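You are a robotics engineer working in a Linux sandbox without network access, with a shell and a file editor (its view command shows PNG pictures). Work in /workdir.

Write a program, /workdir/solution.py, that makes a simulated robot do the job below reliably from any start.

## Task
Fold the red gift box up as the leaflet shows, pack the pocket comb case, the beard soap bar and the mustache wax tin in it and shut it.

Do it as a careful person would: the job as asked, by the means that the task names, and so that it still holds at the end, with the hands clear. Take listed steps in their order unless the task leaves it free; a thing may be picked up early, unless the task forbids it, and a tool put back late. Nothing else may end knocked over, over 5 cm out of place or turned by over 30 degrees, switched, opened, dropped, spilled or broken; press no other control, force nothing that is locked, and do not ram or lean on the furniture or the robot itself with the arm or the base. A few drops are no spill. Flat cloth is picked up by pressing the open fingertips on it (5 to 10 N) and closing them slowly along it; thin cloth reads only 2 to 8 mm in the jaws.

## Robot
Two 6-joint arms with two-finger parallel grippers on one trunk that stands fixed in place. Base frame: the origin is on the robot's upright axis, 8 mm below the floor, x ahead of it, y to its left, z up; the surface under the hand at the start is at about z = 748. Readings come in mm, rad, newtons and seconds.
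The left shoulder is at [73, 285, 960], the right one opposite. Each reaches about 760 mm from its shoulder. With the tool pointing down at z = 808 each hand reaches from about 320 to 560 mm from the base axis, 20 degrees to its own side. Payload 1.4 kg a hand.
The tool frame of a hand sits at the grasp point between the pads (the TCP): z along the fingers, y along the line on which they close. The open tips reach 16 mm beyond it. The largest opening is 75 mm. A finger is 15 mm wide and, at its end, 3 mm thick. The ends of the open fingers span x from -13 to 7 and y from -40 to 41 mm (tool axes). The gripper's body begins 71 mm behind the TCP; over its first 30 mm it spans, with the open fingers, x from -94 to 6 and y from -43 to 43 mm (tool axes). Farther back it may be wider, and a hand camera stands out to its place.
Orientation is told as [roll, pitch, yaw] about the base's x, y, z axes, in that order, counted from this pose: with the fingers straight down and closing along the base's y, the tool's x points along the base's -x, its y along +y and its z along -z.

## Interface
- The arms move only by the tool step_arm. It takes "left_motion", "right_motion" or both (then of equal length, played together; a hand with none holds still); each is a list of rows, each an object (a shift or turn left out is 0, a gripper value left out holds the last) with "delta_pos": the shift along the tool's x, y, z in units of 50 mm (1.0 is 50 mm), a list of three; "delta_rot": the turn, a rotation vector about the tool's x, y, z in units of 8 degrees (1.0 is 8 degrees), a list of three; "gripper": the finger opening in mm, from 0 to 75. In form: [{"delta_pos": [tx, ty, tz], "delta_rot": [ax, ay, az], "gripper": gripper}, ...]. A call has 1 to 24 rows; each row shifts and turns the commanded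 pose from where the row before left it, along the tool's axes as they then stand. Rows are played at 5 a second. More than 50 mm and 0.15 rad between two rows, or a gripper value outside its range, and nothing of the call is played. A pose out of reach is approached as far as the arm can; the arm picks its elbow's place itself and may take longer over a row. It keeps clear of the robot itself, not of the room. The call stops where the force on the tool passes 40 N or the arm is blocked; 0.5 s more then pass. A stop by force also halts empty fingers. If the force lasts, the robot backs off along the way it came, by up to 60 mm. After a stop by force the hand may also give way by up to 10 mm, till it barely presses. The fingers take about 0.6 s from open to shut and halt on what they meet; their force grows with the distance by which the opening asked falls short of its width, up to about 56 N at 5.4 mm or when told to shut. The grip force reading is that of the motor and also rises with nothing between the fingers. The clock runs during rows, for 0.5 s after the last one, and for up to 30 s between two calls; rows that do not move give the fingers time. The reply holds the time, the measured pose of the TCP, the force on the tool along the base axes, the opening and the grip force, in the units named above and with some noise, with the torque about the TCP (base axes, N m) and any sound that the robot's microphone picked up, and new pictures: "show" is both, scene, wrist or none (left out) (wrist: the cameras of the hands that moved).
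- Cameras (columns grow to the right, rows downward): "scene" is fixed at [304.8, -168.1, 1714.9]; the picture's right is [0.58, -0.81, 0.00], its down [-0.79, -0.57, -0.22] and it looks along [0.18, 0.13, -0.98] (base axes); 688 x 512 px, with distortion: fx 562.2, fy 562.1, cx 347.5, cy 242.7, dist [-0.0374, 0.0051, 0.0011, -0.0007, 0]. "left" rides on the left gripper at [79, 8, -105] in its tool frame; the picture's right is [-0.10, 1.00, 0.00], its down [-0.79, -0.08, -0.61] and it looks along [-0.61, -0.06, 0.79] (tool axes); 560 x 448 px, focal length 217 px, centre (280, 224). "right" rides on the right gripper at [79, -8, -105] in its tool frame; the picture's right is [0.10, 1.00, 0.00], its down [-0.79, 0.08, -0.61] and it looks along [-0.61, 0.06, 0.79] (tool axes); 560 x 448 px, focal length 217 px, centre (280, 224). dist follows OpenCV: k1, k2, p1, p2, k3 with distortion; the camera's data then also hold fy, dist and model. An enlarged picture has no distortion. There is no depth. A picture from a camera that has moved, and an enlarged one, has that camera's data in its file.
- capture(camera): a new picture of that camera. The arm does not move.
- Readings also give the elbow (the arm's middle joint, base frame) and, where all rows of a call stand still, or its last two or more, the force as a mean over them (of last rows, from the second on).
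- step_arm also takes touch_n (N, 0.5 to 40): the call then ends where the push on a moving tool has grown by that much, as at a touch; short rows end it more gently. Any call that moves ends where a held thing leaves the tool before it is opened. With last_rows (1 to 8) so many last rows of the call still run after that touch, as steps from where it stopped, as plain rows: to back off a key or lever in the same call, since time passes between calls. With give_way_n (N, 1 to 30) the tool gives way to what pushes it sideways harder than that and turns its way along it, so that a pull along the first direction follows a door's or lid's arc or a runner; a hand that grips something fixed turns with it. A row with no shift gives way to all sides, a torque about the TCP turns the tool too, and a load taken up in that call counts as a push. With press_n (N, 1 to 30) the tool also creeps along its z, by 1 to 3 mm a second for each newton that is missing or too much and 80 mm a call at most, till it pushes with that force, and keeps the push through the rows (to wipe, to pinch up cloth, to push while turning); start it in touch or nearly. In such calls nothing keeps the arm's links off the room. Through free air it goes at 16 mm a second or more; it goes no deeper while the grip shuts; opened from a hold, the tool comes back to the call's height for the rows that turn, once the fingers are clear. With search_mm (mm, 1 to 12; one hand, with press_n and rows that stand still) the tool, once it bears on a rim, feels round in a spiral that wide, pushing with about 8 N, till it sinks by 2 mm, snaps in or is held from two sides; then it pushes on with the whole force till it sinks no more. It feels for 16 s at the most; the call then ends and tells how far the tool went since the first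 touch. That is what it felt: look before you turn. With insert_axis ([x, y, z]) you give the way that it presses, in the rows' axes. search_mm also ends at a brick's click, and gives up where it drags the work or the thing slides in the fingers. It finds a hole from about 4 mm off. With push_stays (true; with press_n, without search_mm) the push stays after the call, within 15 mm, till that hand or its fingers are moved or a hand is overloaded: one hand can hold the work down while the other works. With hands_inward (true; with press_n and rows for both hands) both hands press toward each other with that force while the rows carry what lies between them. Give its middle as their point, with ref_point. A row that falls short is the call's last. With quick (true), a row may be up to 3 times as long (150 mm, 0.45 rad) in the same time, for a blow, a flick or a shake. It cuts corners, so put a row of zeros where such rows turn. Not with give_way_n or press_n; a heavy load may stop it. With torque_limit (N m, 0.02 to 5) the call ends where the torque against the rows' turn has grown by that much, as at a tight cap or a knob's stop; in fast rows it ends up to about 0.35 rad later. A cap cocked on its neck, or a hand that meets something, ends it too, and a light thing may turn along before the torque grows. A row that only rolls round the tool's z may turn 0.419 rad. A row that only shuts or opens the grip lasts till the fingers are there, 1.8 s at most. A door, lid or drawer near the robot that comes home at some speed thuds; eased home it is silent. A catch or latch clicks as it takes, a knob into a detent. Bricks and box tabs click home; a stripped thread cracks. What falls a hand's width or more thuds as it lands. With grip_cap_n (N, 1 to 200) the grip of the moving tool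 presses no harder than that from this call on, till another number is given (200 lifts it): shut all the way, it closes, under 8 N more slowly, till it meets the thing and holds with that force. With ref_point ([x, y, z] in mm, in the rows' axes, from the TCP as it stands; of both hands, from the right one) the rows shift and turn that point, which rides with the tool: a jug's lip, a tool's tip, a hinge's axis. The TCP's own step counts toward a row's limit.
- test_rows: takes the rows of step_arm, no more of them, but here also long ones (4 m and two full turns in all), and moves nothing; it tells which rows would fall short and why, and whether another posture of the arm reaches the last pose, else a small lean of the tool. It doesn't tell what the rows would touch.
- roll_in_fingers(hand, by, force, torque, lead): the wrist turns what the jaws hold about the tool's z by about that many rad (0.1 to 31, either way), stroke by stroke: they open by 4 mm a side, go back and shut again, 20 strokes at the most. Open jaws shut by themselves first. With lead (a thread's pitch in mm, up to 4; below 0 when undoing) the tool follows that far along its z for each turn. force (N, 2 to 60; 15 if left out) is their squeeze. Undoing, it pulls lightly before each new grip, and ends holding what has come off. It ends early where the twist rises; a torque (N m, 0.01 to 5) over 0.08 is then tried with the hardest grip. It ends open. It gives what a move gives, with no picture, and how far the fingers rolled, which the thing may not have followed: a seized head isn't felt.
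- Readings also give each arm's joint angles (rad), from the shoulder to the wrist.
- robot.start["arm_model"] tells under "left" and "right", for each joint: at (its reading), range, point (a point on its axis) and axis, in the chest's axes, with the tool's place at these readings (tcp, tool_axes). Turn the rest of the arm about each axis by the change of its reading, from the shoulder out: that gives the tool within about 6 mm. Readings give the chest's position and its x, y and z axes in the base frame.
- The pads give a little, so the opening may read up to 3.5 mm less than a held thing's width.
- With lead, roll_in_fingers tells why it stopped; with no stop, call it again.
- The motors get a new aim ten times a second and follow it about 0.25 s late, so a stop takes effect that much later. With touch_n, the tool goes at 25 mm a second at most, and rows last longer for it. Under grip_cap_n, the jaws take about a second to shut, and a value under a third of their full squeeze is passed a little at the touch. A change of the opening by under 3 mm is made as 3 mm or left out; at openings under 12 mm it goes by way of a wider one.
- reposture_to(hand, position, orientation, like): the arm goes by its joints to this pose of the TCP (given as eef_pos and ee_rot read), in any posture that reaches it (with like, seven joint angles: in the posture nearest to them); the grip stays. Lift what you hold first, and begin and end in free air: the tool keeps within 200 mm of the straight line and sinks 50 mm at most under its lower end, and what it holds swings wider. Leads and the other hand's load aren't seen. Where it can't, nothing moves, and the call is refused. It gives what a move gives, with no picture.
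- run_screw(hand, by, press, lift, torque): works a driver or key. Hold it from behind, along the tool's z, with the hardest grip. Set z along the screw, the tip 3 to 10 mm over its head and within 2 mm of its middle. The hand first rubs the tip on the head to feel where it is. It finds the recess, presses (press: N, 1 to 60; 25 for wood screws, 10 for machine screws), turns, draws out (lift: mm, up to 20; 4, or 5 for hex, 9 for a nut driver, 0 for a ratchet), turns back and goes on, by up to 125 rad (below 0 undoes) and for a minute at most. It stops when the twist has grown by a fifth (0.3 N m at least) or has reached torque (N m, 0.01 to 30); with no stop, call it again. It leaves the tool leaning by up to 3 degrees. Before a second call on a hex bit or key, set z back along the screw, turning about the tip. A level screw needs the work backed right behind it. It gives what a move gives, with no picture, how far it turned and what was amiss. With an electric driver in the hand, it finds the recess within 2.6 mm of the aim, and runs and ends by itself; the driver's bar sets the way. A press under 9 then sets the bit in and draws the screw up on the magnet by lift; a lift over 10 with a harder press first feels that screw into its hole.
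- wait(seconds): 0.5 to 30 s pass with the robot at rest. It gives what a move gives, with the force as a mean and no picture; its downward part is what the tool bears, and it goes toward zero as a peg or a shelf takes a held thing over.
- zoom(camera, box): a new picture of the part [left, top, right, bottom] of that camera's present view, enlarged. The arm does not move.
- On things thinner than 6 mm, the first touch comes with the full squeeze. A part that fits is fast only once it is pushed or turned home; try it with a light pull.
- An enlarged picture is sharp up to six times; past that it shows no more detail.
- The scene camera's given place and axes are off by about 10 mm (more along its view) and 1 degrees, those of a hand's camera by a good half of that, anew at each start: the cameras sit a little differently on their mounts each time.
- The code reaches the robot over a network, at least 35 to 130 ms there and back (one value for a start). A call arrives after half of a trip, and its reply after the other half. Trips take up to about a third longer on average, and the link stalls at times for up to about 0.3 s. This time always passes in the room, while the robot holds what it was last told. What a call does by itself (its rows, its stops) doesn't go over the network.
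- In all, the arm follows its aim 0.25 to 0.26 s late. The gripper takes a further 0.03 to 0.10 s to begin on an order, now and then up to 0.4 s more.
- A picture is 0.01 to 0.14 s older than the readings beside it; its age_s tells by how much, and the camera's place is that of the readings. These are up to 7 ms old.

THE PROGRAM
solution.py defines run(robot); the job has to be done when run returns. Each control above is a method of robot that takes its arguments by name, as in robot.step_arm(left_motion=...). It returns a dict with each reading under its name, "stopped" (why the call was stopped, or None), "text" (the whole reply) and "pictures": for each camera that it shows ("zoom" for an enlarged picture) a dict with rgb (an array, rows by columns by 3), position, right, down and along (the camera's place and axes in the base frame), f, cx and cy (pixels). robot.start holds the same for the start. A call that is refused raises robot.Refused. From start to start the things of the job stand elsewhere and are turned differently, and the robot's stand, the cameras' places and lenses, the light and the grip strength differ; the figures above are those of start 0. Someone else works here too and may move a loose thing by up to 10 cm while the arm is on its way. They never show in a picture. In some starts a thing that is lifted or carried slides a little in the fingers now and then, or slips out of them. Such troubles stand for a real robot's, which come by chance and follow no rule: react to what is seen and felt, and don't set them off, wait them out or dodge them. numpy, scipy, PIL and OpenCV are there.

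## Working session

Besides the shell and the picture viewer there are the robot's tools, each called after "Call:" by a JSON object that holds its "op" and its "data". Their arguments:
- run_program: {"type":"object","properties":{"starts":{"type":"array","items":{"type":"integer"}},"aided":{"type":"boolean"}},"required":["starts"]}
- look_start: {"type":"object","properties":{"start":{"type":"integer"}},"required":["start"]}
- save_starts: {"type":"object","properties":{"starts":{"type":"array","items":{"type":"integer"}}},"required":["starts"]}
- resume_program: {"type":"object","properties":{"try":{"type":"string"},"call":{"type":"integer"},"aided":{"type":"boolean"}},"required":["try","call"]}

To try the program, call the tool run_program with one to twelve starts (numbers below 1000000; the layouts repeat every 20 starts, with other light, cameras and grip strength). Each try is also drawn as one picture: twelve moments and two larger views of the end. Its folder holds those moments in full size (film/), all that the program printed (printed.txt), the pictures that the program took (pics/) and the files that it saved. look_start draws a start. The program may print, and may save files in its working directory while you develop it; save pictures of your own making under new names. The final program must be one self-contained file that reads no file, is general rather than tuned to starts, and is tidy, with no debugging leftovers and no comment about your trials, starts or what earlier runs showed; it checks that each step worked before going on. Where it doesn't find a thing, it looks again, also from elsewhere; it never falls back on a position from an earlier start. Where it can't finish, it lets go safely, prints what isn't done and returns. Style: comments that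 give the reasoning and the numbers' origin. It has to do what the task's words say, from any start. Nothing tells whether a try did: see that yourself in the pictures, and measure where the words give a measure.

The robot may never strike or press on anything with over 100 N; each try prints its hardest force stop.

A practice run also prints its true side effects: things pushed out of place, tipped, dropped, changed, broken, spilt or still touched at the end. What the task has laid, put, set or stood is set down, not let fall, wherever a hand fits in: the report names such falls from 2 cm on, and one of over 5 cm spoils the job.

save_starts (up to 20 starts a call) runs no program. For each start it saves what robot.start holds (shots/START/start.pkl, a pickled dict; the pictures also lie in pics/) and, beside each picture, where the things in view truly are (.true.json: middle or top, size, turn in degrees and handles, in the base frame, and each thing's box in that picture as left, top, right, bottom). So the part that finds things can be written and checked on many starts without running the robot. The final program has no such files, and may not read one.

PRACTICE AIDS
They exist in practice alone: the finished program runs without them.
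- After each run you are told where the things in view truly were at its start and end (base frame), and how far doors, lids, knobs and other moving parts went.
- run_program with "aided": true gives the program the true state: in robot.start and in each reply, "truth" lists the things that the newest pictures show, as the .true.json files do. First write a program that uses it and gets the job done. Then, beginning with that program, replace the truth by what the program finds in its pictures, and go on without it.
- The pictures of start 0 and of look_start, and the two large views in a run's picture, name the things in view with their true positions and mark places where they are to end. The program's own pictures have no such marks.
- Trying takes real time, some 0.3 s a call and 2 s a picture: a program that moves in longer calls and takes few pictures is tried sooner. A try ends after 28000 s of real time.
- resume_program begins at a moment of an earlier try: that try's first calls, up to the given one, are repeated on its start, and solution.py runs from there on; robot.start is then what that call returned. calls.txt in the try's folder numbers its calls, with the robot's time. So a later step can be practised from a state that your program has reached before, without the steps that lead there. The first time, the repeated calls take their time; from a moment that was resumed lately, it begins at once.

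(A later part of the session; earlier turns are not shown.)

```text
truly, parts that move: red gift box right back ear turns from 90 (shut) to 0 (open) degrees: 0 at the start, -29 to 159.8 on the way, 89.5 at the end; red gift box right lid wing turns from 90 (shut) to 0 (open) degrees: 0 at the start, -0.6 to 154.1 on the way, 91.2 at the end; red gift box right outer wall turns from 90 (shut) to 0 (open) degrees: -0 at the start, -0.9 to 90.5 on the way, 89.6 at the end; red gift box right wall top turns from 90 (shut) to 0 (open) degrees: 0 at the start, -0.6 to 102.5 on the way, 95.7 at the end; red gift box back wall turns from 90 (shut) to 0 (open) degrees: -0 at the start, -0.1 to 152.4 on the way, 91 at the end; red gift box right inner wall turns from 90 (shut) to 0 (open) degrees: 0 at the start, -0.4 to 98.6 on the way, 84.2 at the end; red gift box lid turns from 90 (shut) to 0 (open) degrees: -0 at the start, -1.3 to 91.1 on the way, 91.1 at the end; red gift box left back ear turns from 90 (shut) to 0 (open) degrees: 0 at the start, -27.6 to 156.6 on the way, 89.5 at the end
move the soap bar aside: the soap bar had to be drawn within reach
fold the right front_ear: stopped in row 12 (left hand): the force on the tool passed its limit at 40 N (the readings are from after the stop); the commanded pose is now the measured one
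The box is folded, packed and shut.

start 164: the program ran to its end; ended at 2087 s after 1224 calls; force stops 0; side effects: none; picture: runs/155_start164/film.png
truly, at the start (base frame, mm): red gift box middle [353.0, -10.0, 747.0], turned -66.0 degrees; pocket comb case middle [558.0, -299.0, 754.0], turned 145.0 degrees; red gift box inside top [357.0, -9.0, 748.0], turned -66.0 degrees; beard soap bar middle [425.0, -281.0, 755.0], turned 122.0 degrees; mustache wax tin middle [389.0, 324.0, 755.0], turned -144.0 degrees; red gift box left front ear middle [232.0, 56.0, 747.0], turned to -0.0 degrees (shut 90.0, open 0.0); red gift box left outer wall middle [305.0, 97.0, 747.0], turned to -0.0 degrees (shut 90.0, open 0.0); red gift box left wall top middle [292.0, 125.0, 747.0], turned to 0.0 degrees (shut 90.0, open 0.0); red gift box left inner wall middle [279.0, 153.0, 747.0], turned to 0.0 degrees (shut 90.0, open 0.0); red gift box front wall middle [276.0, -45.0, 747.0], turned to 0.0 degrees (shut 90.0, open 0.0); red gift box left back ear middle [384.0, 125.0, 747.0], turned to 0.0 degrees (shut 90.0, open 0.0); red gift box back wall middle [431.0, 25.0, 747.0], turned to -0.0 degrees (shut 90.0, open 0.0); red gift box right front ear middle [323.0, -145.0, 747.0], turned to -0.0 degrees (shut 90.0, open 0.0); red gift box left lid wing middle [467.0, 153.0, 747.0], turned to 0.0 degrees (shut 90.0, open 0.0); red gift box right outer wall middle [402.0, -117.0, 747.0], turned to -0.0 degrees (shut 90.0, open 0.0); red gift box right wall top middle [415.0, -146.0, 747.0], turned to 0.0 degrees (shut 90.0, open 0.0)
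truly, at the end (base frame, mm): red gift box middle [403.0, 0.0, 747.0], turned -93.0 degrees; pocket comb case middle [386.0, -15.0, 756.0], turned -88.0 degrees; red gift box inside top [407.0, 0.0, 748.0], turned -93.0 degrees; mustache wax tin middle [426.0, 43.0, 757.0], turned -82.0 degrees; red gift box left wall top middle [407.0, 86.0, 804.0], turned to 96.2 degrees (shut 90.0, open 0.0); red gift box right wall top middle [399.0, -86.0, 804.0], turned to 95.6 degrees (shut 90.0, open 0.0); red gift box left front ear middle [375.0, 88.0, 774.0], turned to 89.5 degrees (shut 90.0, open 0.0); red gift box left outer wall middle [407.0, 89.0, 776.0], turned to 89.6 degrees (shut 90.0, open 0.0); red gift box left lid wing middle [406.0, 80.0, 781.0], turned to 91.5 degrees (shut 90.0, open 0.0); red gift box left inner wall middle [407.0, 84.0, 776.0], turned to 84.0 degrees (shut 90.0, open 0.0); red gift box right outer wall middle [399.0, -88.0, 776.0], turned to 89.6 degrees (shut 90.0, open 0.0); red gift box right inner wall middle [399.0, -83.0, 776.0], turned to 83.7 degrees (shut 90.0, open 0.0); red gift box right lid wing middle [398.0, -79.0, 781.0], turned to 92.8 degrees (shut 90.0, open 0.0); red gift box left back ear middle [438.0, 85.0, 774.0], turned to 89.5 degrees (shut 90.0, open 0.0); red gift box right back ear middle [429.0, -87.0, 774.0], turned to 89.5 degrees (shut 90.0, open 0.0); red gift box lid middle [403.0, 0.0, 803.0], turned to 91.1 degrees (shut 90.0, open 0.0)
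truly, parts that move: red gift box left front ear turns from 90 (shut) to 0 (open) degrees: -0 at the start, -33.5 to 157.5 on the way, 89.5 at the end; red gift box left outer wall turns from 90 (shut) to 0 (open) degrees: -0 at the start, -0.1 to 90.5 on the way, 89.6 at the end; red gift box left wall top turns from 90 (shut) to 0 (open) degrees: 0 at the start, -0.7 to 103.2 on the way, 96.2 at the end; red gift box left inner wall turns from 90 (shut) to 0 (open) degrees: 0 at the start, 0 to 109.9 on the way, 84 at the end; red gift box front wall turns from 90 (shut) to 0 (open) degrees: 0 at the start, 0 to 154.4 on the way, 89.3 at the end; red gift box left back ear turns from 90 (shut) to 0 (open) degrees: 0 at the start, -27.6 to 156.1 on the way, 89.5 at the end; red gift box back wall turns from 90 (shut) to 0 (open) degrees: -0 at the start, -0 to 152.6 on the way, 91.1 at the end; red gift box right front ear turns from 90 (shut) to 0 (open) degrees: -0 at the start, -35.2 to 157.3 on the way, 89.5 at the end
pack the wax tin: the wax tin is no longer where it was
The box is folded, packed and shut.

start 166: the program ran to its end; ended at 1900 s after 1110 calls; force stops 0; side effects: none; picture: runs/155_start166/film.png
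truly, at the start (base frame, mm): red gift box middle [292.0, -52.0, 747.0], turned -46.0 degrees; pocket comb case middle [551.0, -173.0, 754.0], turned 141.0 degrees; red gift box inside top [295.0, -49.0, 748.0], turned -46.0 degrees; beard soap bar middle [529.0, -365.0, 755.0], turned -5.0 degrees; mustache wax tin middle [248.0, 356.0, 755.0], turned -156.0 degrees; red gift box left back ear middle [276.0, 85.0, 747.0], turned to 0.0 degrees (shut 90.0, open 0.0); red gift box left outer wall middle [211.0, 33.0, 747.0], turned to -0.0 degrees (shut 90.0, open 0.0); red gift box left wall top middle [189.0, 55.0, 747.0], turned to 0.0 degrees (shut 90.0, open 0.0); red gift box left inner wall middle [168.0, 77.0, 747.0], turned to 0.0 degrees (shut 90.0, open 0.0); red gift box left lid wing middle [345.0, 139.0, 747.0], turned to 0.0 degrees (shut 90.0, open 0.0); red gift box right front ear middle [309.0, -190.0, 747.0], turned to -0.0 degrees (shut 90.0, open 0.0); red gift box back wall middle [354.0, 7.0, 747.0], turned to -0.0 degrees (shut 90.0, open 0.0); red gift box right wall top middle [396.0, -159.0, 747.0], turned to 0.0 degrees (shut 90.0, open 0.0); red gift box right outer wall middle [374.0, -137.0, 747.0], turned to -0.0 degrees (shut 90.0, open 0.0); red gift box right inner wall middle [417.0, -182.0, 747.0], turned to 0.0 degrees (shut 90.0, open 0.0); red gift box lid middle [414.0, 65.0, 747.0], turned to -0.0 degrees (shut 90.0, open 0.0)
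truly, at the end (base frame, mm): red gift box middle [395.0, 8.0, 747.0], turned -90.0 degrees; pocket comb case middle [376.0, -11.0, 756.0], turned -87.0 degrees; red gift box inside top [399.0, 8.0, 748.0], turned -90.0 degrees; beard soap bar middle [425.0, -23.0, 757.0], turned 90.0 degrees; red gift box left wall top middle [396.0, 94.0, 805.0], turned to 95.2 degrees (shut 90.0, open 0.0); red gift box right wall top middle [395.0, -78.0, 805.0], turned to 95.7 degrees (shut 90.0, open 0.0); red gift box left outer wall middle [396.0, 96.0, 776.0], turned to 89.6 degrees (shut 90.0, open 0.0); red gift box left lid wing middle [395.0, 88.0, 781.0], turned to 89.3 degrees (shut 90.0, open 0.0); red gift box left inner wall middle [396.0, 91.0, 776.0], turned to 84.1 degrees (shut 90.0, open 0.0); red gift box right outer wall middle [395.0, -81.0, 776.0], turned to 89.6 degrees (shut 90.0, open 0.0); red gift box right inner wall middle [395.0, -76.0, 776.0], turned to 84.1 degrees (shut 90.0, open 0.0); red gift box right lid wing middle [394.0, -71.0, 781.0], turned to 94.0 degrees (shut 90.0, open 0.0); red gift box left back ear middle [427.0, 94.0, 774.0], turned to 89.6 degrees (shut 90.0, open 0.0); red gift box right back ear middle [426.0, -78.0, 774.0], turned to 89.5 degrees (shut 90.0, open 0.0); red gift box lid middle [395.0, 8.0, 803.0], turned to 91.0 degrees (shut 90.0, open 0.0); red gift box front wall middle [339.0, 8.0, 775.0], turned to 89.3 degrees (shut 90.0, open 0.0)
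truly, parts that move: red gift box left back ear turns from 90 (shut) to 0 (open) degrees: 0 at the start, -26 to 158.6 on the way, 89.6 at the end; red gift box left outer wall turns from 90 (shut) to 0 (open) degrees: -0 at the start, -0.2 to 90.5 on the way, 89.6 at the end; red gift box left wall top turns from 90 (shut) to 0 (open) degrees: 0 at the start, -0.4 to 96.3 on the way, 95.2 at the end; red gift box left inner wall turns from 90 (shut) to 0 (open) degrees: 0 at the start, 0 to 109.4 on the way, 84.1 at the end; red gift box left lid wing turns from 90 (shut) to 0 (open) degrees: 0 at the start, -0.2 to 151.4 on the way, 89.3 at the end; red gift box right front ear turns from 90 (shut) to 0 (open) degrees: -0 at the start, -23.6 to 155.3 on the way, 89.5 at the end; red gift box back wall turns from 90 (shut) to 0 (open) degrees: -0 at the start, -0 to 151.4 on the way, 91.2 at the end; red gift box right wall top turns from 90 (shut) to 0 (open) degrees: 0 at the start, -0.3 to 103.2 on the way, 95.7 at the end
pack the wax tin: the wax tin is no longer where it was
pack the wax tin: the wax tin had to be drawn within reach
The box is folded, packed and shut.

start 168: the program ran to its end; ended at 2068 s after 1260 calls; force stops 0; side effects: none; picture: runs/155_start168/film.png
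truly, at the start (base frame, mm): red gift box middle [429.0, -61.0, 751.0], turned -110.0 degrees; pocket comb case middle [557.0, -470.0, 758.0], turned -111.0 degrees; red gift box inside top [433.0, -62.0, 752.0], turned -110.0 degrees; beard soap bar middle [263.0, -482.0, 759.0], turned 108.0 degrees; mustache wax tin middle [470.0, 219.0, 759.0], turned 149.0 degrees; red gift box right inner wall middle [369.0, -230.0, 751.0], turned to 0.0 degrees (shut 90.0, open 0.0); red gift box right wall top middle [379.0, -201.0, 751.0], turned to 0.0 degrees (shut 90.0, open 0.0); red gift box right front ear middle [313.0, -137.0, 751.0], turned to -0.0 degrees (shut 90.0, open 0.0); red gift box right outer wall middle [390.0, -172.0, 751.0], turned to -0.0 degrees (shut 90.0, open 0.0); red gift box right back ear middle [470.0, -193.0, 751.0], turned to 0.0 degrees (shut 90.0, open 0.0); red gift box front wall middle [349.0, -33.0, 751.0], turned to 0.0 degrees (shut 90.0, open 0.0); red gift box right lid wing middle [555.0, -214.0, 751.0], turned to 0.0 degrees (shut 90.0, open 0.0); red gift box back wall middle [509.0, -90.0, 751.0], turned to -0.0 degrees (shut 90.0, open 0.0); red gift box left front ear middle [387.0, 71.0, 751.0], turned to -0.0 degrees (shut 90.0, open 0.0); red gift box lid middle [588.0, -118.0, 751.0], turned to -0.0 degrees (shut 90.0, open 0.0); red gift box left inner wall middle [489.0, 108.0, 751.0], turned to 0.0 degrees (shut 90.0, open 0.0)
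truly, at the end (base frame, mm): red gift box middle [390.0, 3.0, 751.0], turned -90.0 degrees; red gift box inside top [394.0, 3.0, 752.0], turned -90.0 degrees; mustache wax tin middle [420.0, 47.0, 761.0], turned -120.0 degrees; red gift box left wall top middle [391.0, 89.0, 808.0], turned to 96.2 degrees (shut 90.0, open 0.0); red gift box right wall top middle [389.0, -83.0, 808.0], turned to 95.6 degrees (shut 90.0, open 0.0); red gift box left front ear middle [359.0, 90.0, 778.0], turned to 89.6 degrees (shut 90.0, open 0.0); red gift box left outer wall middle [391.0, 92.0, 780.0], turned to 89.6 degrees (shut 90.0, open 0.0); red gift box left lid wing middle [390.0, 83.0, 785.0], turned to 91.3 degrees (shut 90.0, open 0.0); red gift box left inner wall middle [391.0, 87.0, 780.0], turned to 83.9 degrees (shut 90.0, open 0.0); red gift box right outer wall middle [389.0, -85.0, 780.0], turned to 89.6 degrees (shut 90.0, open 0.0); red gift box right lid wing middle [389.0, -76.0, 785.0], turned to 91.3 degrees (shut 90.0, open 0.0); red gift box right inner wall middle [389.0, -80.0, 780.0], turned to 84.2 degrees (shut 90.0, open 0.0); red gift box right back ear middle [420.0, -83.0, 778.0], turned to 89.5 degrees (shut 90.0, open 0.0); red gift box lid middle [390.0, 3.0, 807.0], turned to 91.2 degrees (shut 90.0, open 0.0); red gift box front wall middle [334.0, 4.0, 779.0], turned to 89.4 degrees (shut 90.0, open 0.0); red gift box tuck flap middle [336.0, 4.0, 778.0], turned to 88.4 degrees (shut 90.0, open 0.0)
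truly, parts that move: red gift box right inner wall turns from 90 (shut) to 0 (open) degrees: 0 at the start, 0 to 109.4 on the way, 84.2 at the end; red gift box right wall top turns from 90 (shut) to 0 (open) degrees: 0 at the start, -1 to 103.2 on the way, 95.6 at the end; red gift box right front ear turns from 90 (shut) to 0 (open) degrees: -0 at the start, -29.5 to 156.9 on the way, 89.5 at the end; red gift box right outer wall turns from 90 (shut) to 0 (open) degrees: -0 at the start, -0.3 to 90.5 on the way, 89.6 at the end; red gift box right back ear turns from 90 (shut) to 0 (open) degrees: 0 at the start, -27.6 to 157.7 on the way, 89.5 at the end; red gift box front wall turns from 90 (shut) to 0 (open) degrees: 0 at the start, 0 to 152.9 on the way, 89.4 at the end; red gift box right lid wing turns from 90 (shut) to 0 (open) degrees: 0 at the start, 0 to 154.4 on the way, 91.3 at the end; red gift box back wall turns from 90 (shut) to 0 (open) degrees: -0 at the start, -0 to 151.4 on the way, 91 at the end
pack the comb case: the comb case had to be drawn within reach
The box is folded, packed and shut.

start 170: the program ran to its end; ended at 1916 s after 1129 calls; force stops 0; side effects: none; picture: runs/155_start170/film.png
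truly, at the start (base frame, mm): red gift box middle [346.0, 60.0, 742.0], turned -110.0 degrees; pocket comb case middle [451.0, -203.0, 749.0], turned -157.0 degrees; red gift box inside top [350.0, 59.0, 743.0], turned -110.0 degrees; beard soap bar middle [345.0, -346.0, 751.0], turned -72.0 degrees; mustache wax tin middle [405.0, 336.0, 750.0], turned -1.0 degrees; red gift box left outer wall middle [387.0, 171.0, 742.0], turned to -0.0 degrees (shut 90.0, open 0.0); red gift box left front ear middle [306.0, 193.0, 742.0], turned to -0.0 degrees (shut 90.0, open 0.0); red gift box left wall top middle [398.0, 200.0, 742.0], turned to 0.0 degrees (shut 90.0, open 0.0); red gift box left inner wall middle [408.0, 229.0, 742.0], turned to 0.0 degrees (shut 90.0, open 0.0); red gift box right inner wall middle [285.0, -108.0, 742.0], turned to 0.0 degrees (shut 90.0, open 0.0); red gift box right back ear middle [387.0, -72.0, 742.0], turned to 0.0 degrees (shut 90.0, open 0.0); red gift box right wall top middle [295.0, -79.0, 742.0], turned to 0.0 degrees (shut 90.0, open 0.0); red gift box left back ear middle [463.0, 135.0, 742.0], turned to 0.0 degrees (shut 90.0, open 0.0); red gift box front wall middle [267.0, 89.0, 742.0], turned to 0.0 degrees (shut 90.0, open 0.0); red gift box right outer wall middle [306.0, -50.0, 742.0], turned to -0.0 degrees (shut 90.0, open 0.0); red gift box right lid wing middle [472.0, -94.0, 742.0], turned to 0.0 degrees (shut 90.0, open 0.0)
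truly, at the end (base frame, mm): red gift box middle [388.0, 5.0, 742.0], turned -93.0 degrees; pocket comb case middle [372.0, -5.0, 751.0], turned -91.0 degrees; red gift box inside top [392.0, 5.0, 743.0], turned -93.0 degrees; mustache wax tin middle [415.0, 49.0, 752.0], turned 56.0 degrees; red gift box left wall top middle [393.0, 91.0, 800.0], turned to 96.5 degrees (shut 90.0, open 0.0); red gift box right wall top middle [382.0, -81.0, 800.0], turned to 95.6 degrees (shut 90.0, open 0.0); red gift box left front ear middle [361.0, 93.0, 770.0], turned to 89.5 degrees (shut 90.0, open 0.0); red gift box left outer wall middle [393.0, 93.0, 771.0], turned to 89.6 degrees (shut 90.0, open 0.0); red gift box left lid wing middle [392.0, 85.0, 776.0], turned to 90.0 degrees (shut 90.0, open 0.0); red gift box left inner wall middle [393.0, 89.0, 771.0], turned to 83.8 degrees (shut 90.0, open 0.0); red gift box right outer wall middle [382.0, -83.0, 771.0], turned to 89.6 degrees (shut 90.0, open 0.0); red gift box right inner wall middle [383.0, -79.0, 771.0], turned to 84.2 degrees (shut 90.0, open 0.0); red gift box right lid wing middle [382.0, -74.0, 776.0], turned to 93.7 degrees (shut 90.0, open 0.0); red gift box left back ear middle [424.0, 89.0, 769.0], turned to 89.5 degrees (shut 90.0, open 0.0); red gift box right back ear middle [413.0, -83.0, 769.0], turned to 89.5 degrees (shut 90.0, open 0.0); red gift box lid middle [388.0, 5.0, 798.0], turned to 91.1 degrees (shut 90.0, open 0.0)
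truly, parts that move: red gift box left outer wall turns from 90 (shut) to 0 (open) degrees: -0 at the start, -0.1 to 90.5 on the way, 89.6 at the end; red gift box left front ear turns from 90 (shut) to 0 (open) degrees: -0 at the start, -33.2 to 157.1 on the way, 89.5 at the end; red gift box left wall top turns from 90 (shut) to 0 (open) degrees: 0 at the start, -0.7 to 102.8 on the way, 96.5 at the end; red gift box left inner wall turns from 90 (shut) to 0 (open) degrees: 0 at the start, -0.4 to 106.3 on the way, 83.8 at the end; red gift box right inner wall turns from 90 (shut) to 0 (open) degrees: 0 at the start, 0 to 105.6 on the way, 84.2 at the end; red gift box right back ear turns from 90 (shut) to 0 (open) degrees: 0 at the start, -29.4 to 158.5 on the way, 89.5 at the end; red gift box right wall top turns from 90 (shut) to 0 (open) degrees: 0 at the start, -0.3 to 103.2 on the way, 95.6 at the end; red gift box left back ear turns from 90 (shut) to 0 (open) degrees: 0 at the start, -27.6 to 157.1 on the way, 89.5 at the end
fold the lid: the lid has slid up between the jaws
The box is folded, packed and shut.

start 173: the program ran to its end; ended at 1824 s after 1123 calls; force stops 0; side effects: none; picture: runs/155_start173/film.png
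truly, at the start (base frame, mm): red gift box middle [328.0, 72.0, 746.0], turned -101.0 degrees; pocket comb case middle [502.0, -202.0, 753.0], turned 141.0 degrees; red gift box inside top [331.0, 71.0, 747.0], turned -101.0 degrees; beard soap bar middle [301.0, -310.0, 755.0], turned 112.0 degrees; mustache wax tin middle [292.0, 377.0, 754.0], turned 29.0 degrees; red gift box left outer wall middle [349.0, 188.0, 746.0], turned to -0.0 degrees (shut 90.0, open 0.0); red gift box right wall top middle [300.0, -74.0, 746.0], turned to 0.0 degrees (shut 90.0, open 0.0); red gift box right inner wall middle [295.0, -104.0, 746.0], turned to 0.0 degrees (shut 90.0, open 0.0); red gift box left wall top middle [355.0, 218.0, 746.0], turned to 0.0 degrees (shut 90.0, open 0.0); red gift box right outer wall middle [306.0, -43.0, 746.0], turned to -0.0 degrees (shut 90.0, open 0.0); red gift box left inner wall middle [360.0, 249.0, 746.0], turned to 0.0 degrees (shut 90.0, open 0.0); red gift box right back ear middle [389.0, -52.0, 746.0], turned to 0.0 degrees (shut 90.0, open 0.0); red gift box left front ear middle [266.0, 196.0, 746.0], turned to -0.0 degrees (shut 90.0, open 0.0); red gift box left back ear middle [430.0, 165.0, 746.0], turned to 0.0 degrees (shut 90.0, open 0.0); red gift box right front ear middle [225.0, -21.0, 746.0], turned to -0.0 degrees (shut 90.0, open 0.0); red gift box front wall middle [244.0, 88.0, 746.0], turned to 0.0 degrees (shut 90.0, open 0.0)
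truly, at the end (base frame, mm): red gift box middle [395.0, 2.0, 746.0], turned -89.0 degrees; pocket comb case middle [374.0, -9.0, 755.0], turned -100.0 degrees; red gift box inside top [399.0, 2.0, 747.0], turned -89.0 degrees; beard soap bar middle [417.0, -33.0, 757.0], turned -88.0 degrees; mustache wax tin middle [424.0, 45.0, 756.0], turned 15.0 degrees; red gift box left lid wing middle [452.0, 104.0, 861.0], turned to 0.1 degrees (shut 90.0, open 0.0); red gift box right lid wing middle [454.0, -99.0, 861.0], turned to -0.7 degrees (shut 90.0, open 0.0); red gift box left wall top middle [394.0, 88.0, 804.0], turned to 96.3 degrees (shut 90.0, open 0.0); red gift box right wall top middle [396.0, -85.0, 804.0], turned to 95.5 degrees (shut 90.0, open 0.0); red gift box left front ear middle [363.0, 87.0, 774.0], turned to 89.5 degrees (shut 90.0, open 0.0); red gift box right front ear middle [365.0, -85.0, 774.0], turned to 89.5 degrees (shut 90.0, open 0.0); red gift box left outer wall middle [394.0, 90.0, 775.0], turned to 89.6 degrees (shut 90.0, open 0.0); red gift box left inner wall middle [394.0, 86.0, 775.0], turned to 84.0 degrees (shut 90.0, open 0.0); red gift box right outer wall middle [396.0, -87.0, 775.0], turned to 89.6 degrees (shut 90.0, open 0.0); red gift box right inner wall middle [396.0, -82.0, 775.0], turned to 84.0 degrees (shut 90.0, open 0.0); red gift box left back ear middle [426.0, 88.0, 774.0], turned to 89.5 degrees (shut 90.0, open 0.0)
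truly, parts that move: red gift box left outer wall turns from 90 (shut) to 0 (open) degrees: -0 at the start, -0.3 to 90.5 on the way, 89.6 at the end; red gift box right wall top turns from 90 (shut) to 0 (open) degrees: 0 at the start, -1.2 to 100.7 on the way, 95.5 at the end; red gift box right inner wall turns from 90 (shut) to 0 (open) degrees: 0 at the start, 0 to 99.9 on the way, 84 at the end; red gift box left wall top turns from 90 (shut) to 0 (open) degrees: 0 at the start, -0.2 to 102.8 on the way, 96.3 at the end; red gift box right outer wall turns from 90 (shut) to 0 (open) degrees: -0 at the start, -0.4 to 90.5 on the way, 89.6 at the end; red gift box left inner wall turns from 90 (shut) to 0 (open) degrees: 0 at the start, 0 to 96.2 on the way, 84 at the end; red gift box right back ear turns from 90 (shut) to 0 (open) degrees: 0 at the start, -27.6 to 160.6 on the way, 89.5 at the end; red gift box left front ear turns from 90 (shut) to 0 (open) degrees: -0 at the start, -32.7 to 155.7 on the way, 89.5 at the end
pack the wax tin: stopped in row 9 (left hand): the held thing left the tool; the commanded pose is now the measured one
Stopped: could not ease the comb case inward.  Not done: make room for flaps, fold flaps, shut lid

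start 175: the program ran to its end; ended at 1953 s after 1177 calls; force stops 0; side effects: none; picture: runs/155_start175/film.png
truly, at the start (base frame, mm): red gift box middle [421.0, 48.0, 733.0], turned 8.0 degrees; pocket comb case middle [533.0, -148.0, 740.0], turned 154.0 degrees; red gift box inside top [420.0, 52.0, 734.0], turned 8.0 degrees; beard soap bar middle [408.0, -253.0, 742.0], turned -169.0 degrees; mustache wax tin middle [220.0, 203.0, 741.0], turned 91.0 degrees; red gift box left front ear middle [323.0, -50.0, 733.0], turned to -0.0 degrees (shut 90.0, open 0.0); red gift box left back ear middle [300.0, 115.0, 733.0], turned to 0.0 degrees (shut 90.0, open 0.0); red gift box front wall middle [433.0, -36.0, 733.0], turned to 0.0 degrees (shut 90.0, open 0.0); red gift box left outer wall middle [304.0, 32.0, 733.0], turned to -0.0 degrees (shut 90.0, open 0.0); red gift box left wall top middle [273.0, 27.0, 733.0], turned to 0.0 degrees (shut 90.0, open 0.0); red gift box left inner wall middle [243.0, 23.0, 733.0], turned to 0.0 degrees (shut 90.0, open 0.0); red gift box left lid wing middle [296.0, 203.0, 733.0], turned to 0.0 degrees (shut 90.0, open 0.0); red gift box back wall middle [409.0, 132.0, 733.0], turned to -0.0 degrees (shut 90.0, open 0.0); red gift box lid middle [397.0, 215.0, 733.0], turned to -0.0 degrees (shut 90.0, open 0.0); red gift box tuck flap middle [386.0, 295.0, 733.0], turned to -0.0 degrees (shut 90.0, open 0.0); red gift box right front ear middle [542.0, -19.0, 733.0], turned to -0.0 degrees (shut 90.0, open 0.0)
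truly, at the end (base frame, mm): red gift box middle [395.0, 3.0, 733.0], turned -91.0 degrees; pocket comb case middle [375.0, -9.0, 742.0], turned -93.0 degrees; red gift box inside top [399.0, 3.0, 734.0], turned -91.0 degrees; red gift box right wall top middle [393.0, -83.0, 791.0], turned to 95.5 degrees (shut 90.0, open 0.0); red gift box left wall top middle [397.0, 90.0, 791.0], turned to 96.3 degrees (shut 90.0, open 0.0); red gift box right front ear middle [361.0, -82.0, 761.0], turned to 89.5 degrees (shut 90.0, open 0.0); red gift box right outer wall middle [393.0, -85.0, 762.0], turned to 89.6 degrees (shut 90.0, open 0.0); red gift box left outer wall middle [397.0, 92.0, 762.0], turned to 89.6 degrees (shut 90.0, open 0.0); red gift box right lid wing middle [392.0, -77.0, 767.0], turned to 88.9 degrees (shut 90.0, open 0.0); red gift box right inner wall middle [393.0, -80.0, 762.0], turned to 84.1 degrees (shut 90.0, open 0.0); red gift box left inner wall middle [397.0, 87.0, 762.0], turned to 83.9 degrees (shut 90.0, open 0.0); red gift box left lid wing middle [396.0, 82.0, 767.0], turned to 93.1 degrees (shut 90.0, open 0.0); red gift box right back ear middle [424.0, -83.0, 760.0], turned to 89.5 degrees (shut 90.0, open 0.0); red gift box left back ear middle [428.0, 89.0, 760.0], turned to 89.5 degrees (shut 90.0, open 0.0); red gift box lid middle [395.0, 3.0, 789.0], turned to 91.1 degrees (shut 90.0, open 0.0); red gift box front wall middle [339.0, 5.0, 762.0], turned to 89.3 degrees (shut 90.0, open 0.0)
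truly, parts that move: red gift box left front ear turns from 90 (shut) to 0 (open) degrees: -0 at the start, -27.5 to 156.4 on the way, 89.5 at the end; red gift box left back ear turns from 90 (shut) to 0 (open) degrees: 0 at the start, -27.6 to 158 on the way, 89.5 at the end; red gift box front wall turns from 90 (shut) to 0 (open) degrees: 0 at the start, 0 to 152.6 on the way, 89.3 at the end; red gift box left outer wall turns from 90 (shut) to 0 (open) degrees: -0 at the start, -0.1 to 90.5 on the way, 89.6 at the end; red gift box left wall top turns from 90 (shut) to 0 (open) degrees: 0 at the start, -0.5 to 102.9 on the way, 96.3 at the end; red gift box left inner wall turns from 90 (shut) to 0 (open) degrees: 0 at the start, 0 to 97.1 on the way, 83.9 at the end; red gift box left lid wing turns from 90 (shut) to 0 (open) degrees: 0 at the start, -0.2 to 157.3 on the way, 93.1 at the end; red gift box back wall turns from 90 (shut) to 0 (open) degrees: -0 at the start, -0 to 152.4 on the way, 91.1 at the end
move the wax tin aside: the wax tin had to be drawn within reach
The box is folded, packed and shut.

start 177: the program ran to its end; ended at 1814 s after 1071 calls; force stops 0; side effects: none; picture: runs/155_start177/film.png
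truly, at the start (base frame, mm): red gift box middle [336.0, 39.0, 746.0], turned -112.0 degrees; pocket comb case middle [525.0, -216.0, 753.0], turned 118.0 degrees; red gift box inside top [340.0, 38.0, 747.0], turned -112.0 degrees; beard soap bar middle [420.0, -346.0, 755.0], turned 29.0 degrees; mustache wax tin middle [486.0, 344.0, 754.0], turned 87.0 degrees; red gift box left front ear middle [300.0, 173.0, 746.0], turned to -0.0 degrees (shut 90.0, open 0.0); red gift box left outer wall middle [380.0, 148.0, 746.0], turned to -0.0 degrees (shut 90.0, open 0.0); red gift box front wall middle [257.0, 71.0, 746.0], turned to 0.0 degrees (shut 90.0, open 0.0); red gift box left wall top middle [392.0, 177.0, 746.0], turned to 0.0 degrees (shut 90.0, open 0.0); red gift box left inner wall middle [403.0, 206.0, 746.0], turned to 0.0 degrees (shut 90.0, open 0.0); red gift box left back ear middle [455.0, 110.0, 746.0], turned to 0.0 degrees (shut 90.0, open 0.0); red gift box back wall middle [415.0, 7.0, 746.0], turned to -0.0 degrees (shut 90.0, open 0.0); red gift box right inner wall middle [268.0, -127.0, 746.0], turned to 0.0 degrees (shut 90.0, open 0.0); red gift box right wall top middle [280.0, -99.0, 746.0], turned to 0.0 degrees (shut 90.0, open 0.0); red gift box right front ear middle [217.0, -32.0, 746.0], turned to -0.0 degrees (shut 90.0, open 0.0); red gift box right outer wall middle [292.0, -70.0, 746.0], turned to -0.0 degrees (shut 90.0, open 0.0)
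truly, at the end (base frame, mm): red gift box middle [402.0, 2.0, 746.0], turned -92.0 degrees; pocket comb case middle [392.0, -11.0, 755.0], turned 89.0 degrees; red gift box inside top [406.0, 2.0, 747.0], turned -92.0 degrees; beard soap bar middle [432.0, -31.0, 757.0], turned 89.0 degrees; mustache wax tin middle [433.0, 51.0, 756.0], turned 144.0 degrees; red gift box right lid wing middle [455.0, -102.0, 861.0], turned to 0.3 degrees (shut 90.0, open 0.0); red gift box left lid wing middle [463.0, 102.0, 861.0], turned to -0.3 degrees (shut 90.0, open 0.0); red gift box left wall top middle [405.0, 88.0, 804.0], turned to 96.0 degrees (shut 90.0, open 0.0); red gift box right wall top middle [399.0, -84.0, 804.0], turned to 95.9 degrees (shut 90.0, open 0.0); red gift box left front ear middle [373.0, 89.0, 774.0], turned to 89.5 degrees (shut 90.0, open 0.0); red gift box left outer wall middle [405.0, 91.0, 775.0], turned to 89.6 degrees (shut 90.0, open 0.0); red gift box right outer wall middle [399.0, -86.0, 775.0], turned to 89.6 degrees (shut 90.0, open 0.0); red gift box left inner wall middle [405.0, 86.0, 775.0], turned to 83.6 degrees (shut 90.0, open 0.0); red gift box right inner wall middle [399.0, -81.0, 775.0], turned to 83.6 degrees (shut 90.0, open 0.0); red gift box right back ear middle [430.0, -85.0, 774.0], turned to 89.5 degrees (shut 90.0, open 0.0); red gift box left back ear middle [436.0, 87.0, 774.0], turned to 89.5 degrees (shut 90.0, open 0.0)
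truly, parts that move: red gift box left front ear turns from 90 (shut) to 0 (open) degrees: -0 at the start, -29.9 to 156.7 on the way, 89.5 at the end; red gift box left outer wall turns from 90 (shut) to 0 (open) degrees: -0 at the start, -0.7 to 90.5 on the way, 89.6 at the end; red gift box front wall turns from 90 (shut) to 0 (open) degrees: 0 at the start, 0 to 153.5 on the way, 89.6 at the end; red gift box left wall top turns from 90 (shut) to 0 (open) degrees: 0 at the start, -1.2 to 103.3 on the way, 96 at the end; red gift box left inner wall turns from 90 (shut) to 0 (open) degrees: 0 at the start, 0 to 96.5 on the way, 83.6 at the end; red gift box left back ear turns from 90 (shut) to 0 (open) degrees: 0 at the start, -27.7 to 156 on the way, 89.5 at the end; red gift box back wall turns from 90 (shut) to 0 (open) degrees: -0 at the start, -0 to 152.7 on the way, 89.6 at the end; red gift box right inner wall turns from 90 (shut) to 0 (open) degrees: 0 at the start, 0 to 108.2 on the way, 83.6 at the end
Stopped: could not ease the wax tin inward.  Not done: make room for flaps, fold flaps, shut lid

start 179: the program ran to its end; ended at 1949 s after 1160 calls; force stops 0; side effects: none; picture: runs/155_start179/film.png
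truly, at the start (base frame, mm): red gift box middle [467.0, -38.0, 742.0], turned -26.0 degrees; pocket comb case middle [472.0, -350.0, 749.0], turned 34.0 degrees; red gift box inside top [468.0, -34.0, 743.0], turned -26.0 degrees; beard soap bar middle [339.0, -330.0, 750.0], turned -79.0 degrees; mustache wax tin middle [354.0, 196.0, 750.0], turned -78.0 degrees; red gift box left inner wall middle [305.0, 41.0, 742.0], turned to 0.0 degrees (shut 90.0, open 0.0); red gift box left wall top middle [333.0, 28.0, 742.0], turned to 0.0 degrees (shut 90.0, open 0.0); red gift box left outer wall middle [361.0, 14.0, 742.0], turned to -0.0 degrees (shut 90.0, open 0.0); red gift box left front ear middle [331.0, -64.0, 742.0], turned to -0.0 degrees (shut 90.0, open 0.0); red gift box left back ear middle [404.0, 86.0, 742.0], turned to 0.0 degrees (shut 90.0, open 0.0); red gift box front wall middle [429.0, -114.0, 742.0], turned to 0.0 degrees (shut 90.0, open 0.0); red gift box right front ear middle [529.0, -161.0, 742.0], turned to -0.0 degrees (shut 90.0, open 0.0); red gift box left lid wing middle [450.0, 160.0, 742.0], turned to 0.0 degrees (shut 90.0, open 0.0); red gift box back wall middle [504.0, 39.0, 742.0], turned to -0.0 degrees (shut 90.0, open 0.0); red gift box right outer wall middle [572.0, -89.0, 742.0], turned to -0.0 degrees (shut 90.0, open 0.0); red gift box lid middle [541.0, 114.0, 742.0], turned to -0.0 degrees (shut 90.0, open 0.0)
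truly, at the end (base frame, mm): red gift box middle [398.0, 2.0, 742.0], turned -91.0 degrees; red gift box inside top [402.0, 2.0, 743.0], turned -91.0 degrees; mustache wax tin middle [420.0, 48.0, 752.0], turned 9.0 degrees; red gift box left wall top middle [400.0, 89.0, 799.0], turned to 96.2 degrees (shut 90.0, open 0.0); red gift box left front ear middle [368.0, 89.0, 769.0], turned to 89.6 degrees (shut 90.0, open 0.0); red gift box right wall top middle [397.0, -84.0, 799.0], turned to 95.6 degrees (shut 90.0, open 0.0); red gift box left outer wall middle [400.0, 91.0, 771.0], turned to 89.6 degrees (shut 90.0, open 0.0); red gift box right front ear middle [365.0, -83.0, 769.0], turned to 89.5 degrees (shut 90.0, open 0.0); red gift box left inner wall middle [400.0, 86.0, 771.0], turned to 83.6 degrees (shut 90.0, open 0.0); red gift box left lid wing middle [399.0, 81.0, 776.0], turned to 92.6 degrees (shut 90.0, open 0.0); red gift box right outer wall middle [397.0, -86.0, 771.0], turned to 89.6 degrees (shut 90.0, open 0.0); red gift box right inner wall middle [397.0, -81.0, 771.0], turned to 84.1 degrees (shut 90.0, open 0.0); red gift box right lid wing middle [396.0, -77.0, 776.0], turned to 92.1 degrees (shut 90.0, open 0.0); red gift box left back ear middle [431.0, 88.0, 769.0], turned to 89.8 degrees (shut 90.0, open 0.0); red gift box front wall middle [342.0, 3.0, 770.0], turned to 89.4 degrees (shut 90.0, open 0.0); red gift box lid middle [398.0, 2.0, 798.0], turned to 91.1 degrees (shut 90.0, open 0.0)
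truly, parts that move: red gift box left inner wall turns from 90 (shut) to 0 (open) degrees: 0 at the start, -0.1 to 101.6 on the way, 83.6 at the end; red gift box left wall top turns from 90 (shut) to 0 (open) degrees: 0 at the start, -0.4 to 103.2 on the way, 96.2 at the end; red gift box left outer wall turns from 90 (shut) to 0 (open) degrees: -0 at the start, -0.2 to 90.5 on the way, 89.6 at the end; red gift box left front ear turns from 90 (shut) to 0 (open) degrees: -0 at the start, -31.1 to 156.7 on the way, 89.6 at the end; red gift box left back ear turns from 90 (shut) to 0 (open) degrees: 0 at the start, -27.6 to 159.9 on the way, 89.8 at the end; red gift box front wall turns from 90 (shut) to 0 (open) degrees: 0 at the start, 0 to 153.8 on the way, 89.4 at the end; red gift box right front ear turns from 90 (shut) to 0 (open) degrees: -0 at the start, -32.9 to 155.2 on the way, 89.5 at the end; red gift box left lid wing turns from 90 (shut) to 0 (open) degrees: 0 at the start, -0.3 to 156.7 on the way, 92.6 at the end
The box is folded, packed and shut.

start 194: the program ran to its end; ended at 2023 s after 1193 calls; force stops 0; side effects: none; picture: runs/155_start194/film.png
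truly, at the start (base frame, mm): red gift box middle [298.0, -159.0, 747.0], turned -97.0 degrees; pocket comb case middle [478.0, -444.0, 754.0], turned 73.0 degrees; red gift box inside top [302.0, -160.0, 748.0], turned -97.0 degrees; beard soap bar middle [292.0, -422.0, 756.0], turned 68.0 degrees; mustache wax tin middle [326.0, 195.0, 755.0], turned -111.0 degrees; red gift box left outer wall middle [311.0, -42.0, 747.0], turned to -0.0 degrees (shut 90.0, open 0.0); red gift box left wall top middle [315.0, -11.0, 747.0], turned to 0.0 degrees (shut 90.0, open 0.0); red gift box left front ear middle [228.0, -40.0, 747.0], turned to -0.0 degrees (shut 90.0, open 0.0); red gift box left inner wall middle [318.0, 19.0, 747.0], turned to 0.0 degrees (shut 90.0, open 0.0); red gift box left back ear middle [393.0, -59.0, 747.0], turned to 0.0 degrees (shut 90.0, open 0.0); red gift box front wall middle [214.0, -149.0, 747.0], turned to 0.0 degrees (shut 90.0, open 0.0); red gift box right inner wall middle [278.0, -338.0, 747.0], turned to 0.0 degrees (shut 90.0, open 0.0); red gift box back wall middle [383.0, -169.0, 747.0], turned to -0.0 degrees (shut 90.0, open 0.0); red gift box right wall top middle [281.0, -307.0, 747.0], turned to 0.0 degrees (shut 90.0, open 0.0); red gift box left lid wing middle [479.0, -77.0, 747.0], turned to 0.0 degrees (shut 90.0, open 0.0); red gift box right outer wall middle [285.0, -276.0, 747.0], turned to -0.0 degrees (shut 90.0, open 0.0)
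truly, at the end (base frame, mm): red gift box middle [394.0, -3.0, 747.0], turned -91.0 degrees; pocket comb case middle [374.0, -19.0, 756.0], turned -89.0 degrees; red gift box inside top [398.0, -3.0, 748.0], turned -91.0 degrees; mustache wax tin middle [415.0, 41.0, 757.0], turned -21.0 degrees; red gift box left wall top middle [395.0, 83.0, 805.0], turned to 96.1 degrees (shut 90.0, open 0.0); red gift box right wall top middle [392.0, -89.0, 805.0], turned to 95.9 degrees (shut 90.0, open 0.0); red gift box left front ear middle [364.0, 84.0, 775.0], turned to 89.5 degrees (shut 90.0, open 0.0); red gift box left outer wall middle [395.0, 86.0, 776.0], turned to 89.6 degrees (shut 90.0, open 0.0); red gift box left inner wall middle [395.0, 81.0, 776.0], turned to 84.1 degrees (shut 90.0, open 0.0); red gift box left lid wing middle [394.0, 76.0, 781.0], turned to 94.6 degrees (shut 90.0, open 0.0); red gift box right outer wall middle [392.0, -91.0, 776.0], turned to 89.6 degrees (shut 90.0, open 0.0); red gift box right lid wing middle [392.0, -81.0, 781.0], turned to 94.1 degrees (shut 90.0, open 0.0); red gift box left back ear middle [426.0, 83.0, 774.0], turned to 89.7 degrees (shut 90.0, open 0.0); red gift box right back ear middle [423.0, -89.0, 774.0], turned to 89.5 degrees (shut 90.0, open 0.0); red gift box lid middle [394.0, -3.0, 803.0], turned to 91.0 degrees (shut 90.0, open 0.0); red gift box front wall middle [338.0, -2.0, 776.0], turned to 89.3 degrees (shut 90.0, open 0.0)
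truly, parts that move: red gift box left outer wall turns from 90 (shut) to 0 (open) degrees: -0 at the start, -0.3 to 90.5 on the way, 89.6 at the end; red gift box left wall top turns from 90 (shut) to 0 (open) degrees: 0 at the start, -0.6 to 102.9 on the way, 96.1 at the end; red gift box left front ear turns from 90 (shut) to 0 (open) degrees: -0 at the start, -35.8 to 156.8 on the way, 89.5 at the end; red gift box left inner wall turns from 90 (shut) to 0 (open) degrees: 0 at the start, 0 to 108.3 on the way, 84.1 at the end; red gift box left back ear turns from 90 (shut) to 0 (open) degrees: 0 at the start, -29.3 to 158.9 on the way, 89.7 at the end; red gift box front wall turns from 90 (shut) to 0 (open) degrees: 0 at the start, 0 to 154.5 on the way, 89.3 at the end; red gift box right inner wall turns from 90 (shut) to 0 (open) degrees: 0 at the start, -0.5 to 96.5 on the way, 84.2 at the end; red gift box back wall turns from 90 (shut) to 0 (open) degrees: -0 at the start, -0 to 152.5 on the way, 91.2 at the end
move the soap bar aside: the soap bar is no longer where it was
The box is folded, packed and shut.
```

```bash
cd /workdir/src; sed -n 1,171p p7_pack.py; sed -n 214,260p p7_pack.py; ls ../runs/155_start177 ../runs/155_start177/film; ls ../runs/155_start177/pics | tail -8
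```

```text
# ---------------------------------------------------------------------------- carrying

def hand_corners(jaws):
    """The corners of a hand, from its fingertips: fingers, body, camera and wrist."""
    return np.array([(x, side * y, z) for side in (-1, 1) for x, y, z in (
        (7, jaws / 2 + 3, 0), (-90, jaws / 2 + 29, -73), (7, jaws / 2 + 29, -73), (-93, 43, -108),
        (102, 21, -115), (102, 21, -143), (-84, 40, -200))])


class Packer(Folder):
    """Sliding the blank about, and picking up and setting down the three things."""

    def edges(self):
        """Points along the edges of all panels as they are folded now, in the box frame."""
        return Measurement.place(sheet_poses(self.folds), EDGE_SHEET, EDGE)

    def course(self, goal, most_travel=np.inf, most_turn=180):
        """Poses of the box on its way toward the goal; it gives way to the leaflet."""
        pivot = np.array([0, 49., 0])       # the middle of the smallest circle round the blank
        turn = np.clip(yaw_of(inv(self.box) @ goal), -most_turn, most_turn)
        start = apply(self.box, pivot)
        travel = apply(goal, pivot) - start
        travel = unit(travel) * min(norm(travel), most_travel)
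        course, edges = [self.box], self.edges()
        for part in np.linspace(0, 1, 7)[1:]:
            T = level(*(start + part * travel), yaw_of(self.box) + part * turn) @ shift(*-pivot)
            while leaflet_room(self.leaflet, apply(T, edges)) < 6:
                T = shift(-2, 0, 0) @ T
            course.append(T)
        return course

    def drag(self, goal):
        """One stroke of sliding and turning the box toward the goal, with both hands pressing on it."""
        course, plans = self.course(goal, 140, 40), {}
        if self.folding:
            for hand in HANDS:
                self.hold_any_side(hand)
                plans[hand] = [self.own(hand, self.world(hand, self.here(hand), T).pose) for T in course]
        else:
            spots = np.array([(u, v, 4) for u in range(-190, 191, 10) for v in range(-100, 270, 10)
                              if within(OUTLINE, (u, v)) > 16 and (v < 110 or abs(u) < 50)])
            tracks = np.stack([apply(T, spots) for T in course], 1)
            overhang = [min(within(self.table, point) for point in track[::3]) < 12 for track in tracks]
            middle = apply(course[3], (0, 49, 0))
            for hand, side in zip(HANDS, (1, -1)):
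                handy = (np.clip(middle[0], 340, 400), middle[1] + 160 * side, middle[2])
                track = tracks[np.where(overhang, np.inf, (norm(tracks - handy, axis=2) ** 2).sum(1)).argmin()]
                R = self.world(hand, aim((0, 0, 0), facing(340, 20, 350)), level(0, 0, 0, -90)).pose[:3, :3]
                plans[hand] = [self.own(hand, pose(R, point), 0) for point in track]
            self.swing({hand: beside(plans[hand][0], z=45) for hand in HANDS})
            self.go('left', beside(plans['left'][0], z=6), other=[beside(plans['right'][0], z=6)], step=12, exact=True)
        self.go('left', *self.rubbing(plans['left'], 8, .5), other=self.rubbing(plans['right'], 8, .5), step=40)
        self.box = course[-1]
        self.go('left', beside(self.here('left'), z=25), other=[beside(self.here('right'), z=25)], step=10)

    @staticmethod
    def rubbing(track, force, friction):
        """Press down, follow the track in short rows while leaning against the table's friction, and let up."""
        down = np.array([0., 0, -force])
        aims = [track[0]._replace(force=down)] * 2
        for a, b in zip(track, track[1:]):
            pull = friction * force * unit((b.pose - a.pose)[:3, 3])
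            aims += [Aim(between(a.pose, b.pose, part), down + pull, None) for part in (1 / 3, 2 / 3, 1)]
        return aims + [aims[-1]] * 2 + [track[-1]._replace(force=down), track[-1]]

    def comfort(self, hand, T, jaws=70):
        """Degrees left to the nearest joint limit at T and above it; below 0 where the hand cannot go."""
        arm, joints, edges = self.arms[hand], [], self.edges()
        card, faces = apply(self.box, edges[edges[:, 2] > 12]), ConvexHull(hand_corners(jaws)).equations
        for place in T, shift(0, 0, 70) @ T:
            corners = apply(place, hand_corners(jaws))
            near_trunk = (corners[:, 0] < 182) & (corners[:, 2] < 885)
            in_card = (apply(inv(place), card) @ faces[:, :3].T + faces[:, 3] < 3).all(1)
            beyond_table = np.abs(corners[:, 1]) > 590      # there may be a wall
            if near_trunk.any() or in_card.any() or beyond_table.any() or leaflet_room(self.leaflet, corners) < 15:
                return -1
            try:
                joints.append(arm.solve(place))
            except Trouble:
                return -1
        if np.abs(joints[0] - joints[1]).max() > .6:        # the wrist would have to flip over on the way
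            return -1
        return np.degrees(np.abs(np.array(joints)[..., None] - arm.chain.limits).min())

    def plan_grip(self, name, place):
        """The fingertips' pose in the thing's frame, or None.  The jaws close across its width, and the
        hand leans toward its camera by an angle that will also suit inside the box."""
        thing, options = THINGS[name], []
        for turn in range(0, 360, 30 if thing.round else 180):
            for rank, lean in enumerate(thing.leans):
                grip = pose(facing(turn, lean), (0, 0, 4 + 6 * cos_sin(lean)[1]))
                margin = self.comfort(thing.hand, place @ grip)
                if margin > 5:
                    options.append((min(margin, 20) - 4 * rank, grip))
        return max(options, key=lambda option: option[0])[1] if options else None

    def shut(self, hand, force):
        """Close the jaws gently, for as long as they still move."""
        arm = self.arms[hand]
        for _ in range(6):
            width = arm.width
            self.play({hand: [arm.goal._replace(jaws=0)] * 4}, grip_cap_n=force)
            if width - arm.width < 1:
                return

    def pick(self, name):
        """Grip a thing.  Gives its pose and the pose of the fingertips in its frame."""
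        thing = THINGS[name]
        hand, place = thing.hand, self.places[name]
        for _ in range(4):
            grip = self.plan_grip(name, place)
            if grip is None:
                self.fetch(name, place)
                raise Trouble(f'the {name} had to be drawn within reach')
            over = self.own(hand, place @ grip, min(75, thing.size[1] + 26))
            self.swing({hand: beside(over, z=70)}, grip_cap_n=200)
            self.go(hand, beside(over, z=32), exact=True)
            before, place = place, fit_thing(self.hand_view(hand, place[:3, 3], 130), name, place)
            if place is None:
                raise Trouble(f'the {name} is no longer where it was')
            if alike(before, place, 12, .2):
                break
            self.go(hand, beside(over, z=70))       # it has been moved meanwhile
        else:
            raise Trouble(f'the {name} does not stay put')
        at = self.own(hand, place @ grip)
        self.go(hand, beside(at, z=22), beside(at, z=8), step=8, exact=True)
        self.go(hand, at, step=2)
        self.shut(hand, 12)
        self.check_grip(name)
        self.carrying = name, at
        return place, grip

    def check_grip(self, name):
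        if abs(self.arms[THINGS[name].hand].width - THINGS[name].size[1]) > 5:
            raise Trouble(f'the {name} is not in the jaws')

    def let_go(self, name, target, spare):
        """Lower the held thing the last bit, and open the jaws once it rests."""
        hand = THINGS[name].hand
        self.check_grip(name)
        self.go(hand, *[pressing(target, 2)] * 2, step=2)
        self.carrying = None
        self.go(hand, *[target._replace(jaws=self.arms[hand].width + spare)] * 4, grip_cap_n=200)
        self.go(hand, beside(target, z=28), step=10)

    def put_back(self):
        """Return the thing that is still held to where it was picked up."""
        (name, at), self.carrying = self.carrying, None
        hand = THINGS[name].hand
        self.check_grip(name)
        here = self.here(hand)
        if apart(here.pose, at.pose)[0] > 10:
            self.go(hand, beside(here, z=max(0, 85 - here.pose[2, 3])), step=10)
            self.swing({hand: beside(at, z=78)})
            self.go(hand, beside(at, z=10), step=10, exact=True)
        self.let_go(name, at, 15)

    def fetch(self, name, place):
        """Slide a thing that cannot be gripped where it lies toward an easier place, under a fingertip."""
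        hand, top = THINGS[name].hand, apply(place, (0, 0, THINGS[name].size[2] + 1))
        side = 1 if hand == 'left' else -1
        end = top + 90 * unit((400, side * 380, top[2]) - top)
        leans = (0, 0), (20, 0), (20, 180), (35, 180), (50, 180), (20, 90 * side), (35, 60 * side)
        postures = [facing(camera, *lean) for camera in range(0, 360, 30) for lean in leans]
        R = max(postures, key=lambda R: min(20, *(self.comfort(hand, pose(R, point), 0) for point in (top, end))))
        track = [self.own(hand, pose(R, point), 0) for point in np.linspace(top, end, 5)]
        self.swing({hand: beside(track[0], z=60)})
        self.go(hand, beside(track[0], z=6), step=12, exact=True)
        self.go(hand, *self.rubbing(track, 4, .4), beside(track[-1], z=50))

        self.go(hand, way_in[2], beside(target, z=24), step=10, exact=True)
        self.go(hand, beside(target, z=10), step=5)
        self.let_go(name, target, 8)
        if name == 'comb case':
            # The open hand does not fit beside the front wall, so the comb is shoved there from the middle.
            self.go(hand, *[self.dipped(14, 15, 32)] * 4, self.dipped(14, 28, 30), self.dipped(14, 28, 10),
                    step=8, exact=True)
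            self.go(hand, self.dipped(14, -7, 10), step=4, exact=True)
            self.go(hand, self.dipped(14, 2, 10), self.dipped(14, 4, 40), step=5)
        self.go(hand, self.here(hand)._replace(jaws=0), *way_in[::-1])

    @staticmethod
    def dipped(u, v, z):
        """Shut fingers inside the box, leaning away from the lid."""
        return aim((u, v, z), rx(np.interp(v, (-28, 0, 28), (4, 12, 21))) @ facing(0, 4), jaws=0)

    def in_box(self, name):
        """A thing's pose in its hand's half of the box frame."""
        return inv(self.box @ MIRROR[THINGS[name].hand]) @ self.places[name]

    def crowding(self, name):
        """How far (u, v) a packed thing has to move to let the lid's flaps down along the front and the sides.
        They need |u| < 76 and v > -52; the rest is margin, for the things shift while the flaps are folded."""
        outline = apply(self.in_box(name), thing_outline(name))
        return np.array([max(-74 - outline[:, 0].min(), 0) + min(74 - outline[:, 0].max(), 0),
                         max(-43 - outline[:, 1].min(), 0), 0])

    def ease_inward(self, name):
        """No finger fits between a thing and the wall beside it, so it is slid off under a fingertip."""
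        hand, way = THINGS[name].hand, unit(self.crowding(name))
        top = apply(self.in_box(name), (0, 0, THINGS[name].size[2] + 3))
        track = [self.dipped(*(top + distance * way)) for distance in (5, 10, 15)]
        self.hold_corner(OTHER[hand])
        over = beside(track[0], 0, -8, 70)
        self.enter(hand, beside(over, v=-20))
        self.go(hand, over, beside(track[0], z=6), step=12, exact=True)
        self.go(hand, *self.rubbing(track, 4, .4), over, beside(over, v=-20))


../runs/155_start177:
calls.txt
film
film.png
pics
printed.txt
solution.py

../runs/155_start177/film:
00_0s.png
01_54s.png
02_104s.png
03_171s.png
04_278s.png
05_432s.png
06_594s.png
07_788s.png
08_978s.png
09_1203s.png
10_1480s.png
11_1814s.png
986_zoom.json
986_zoom.png
987_zoom.json
987_zoom.png
989_zoom.json
989_zoom.png
990_zoom.json
990_zoom.png
```

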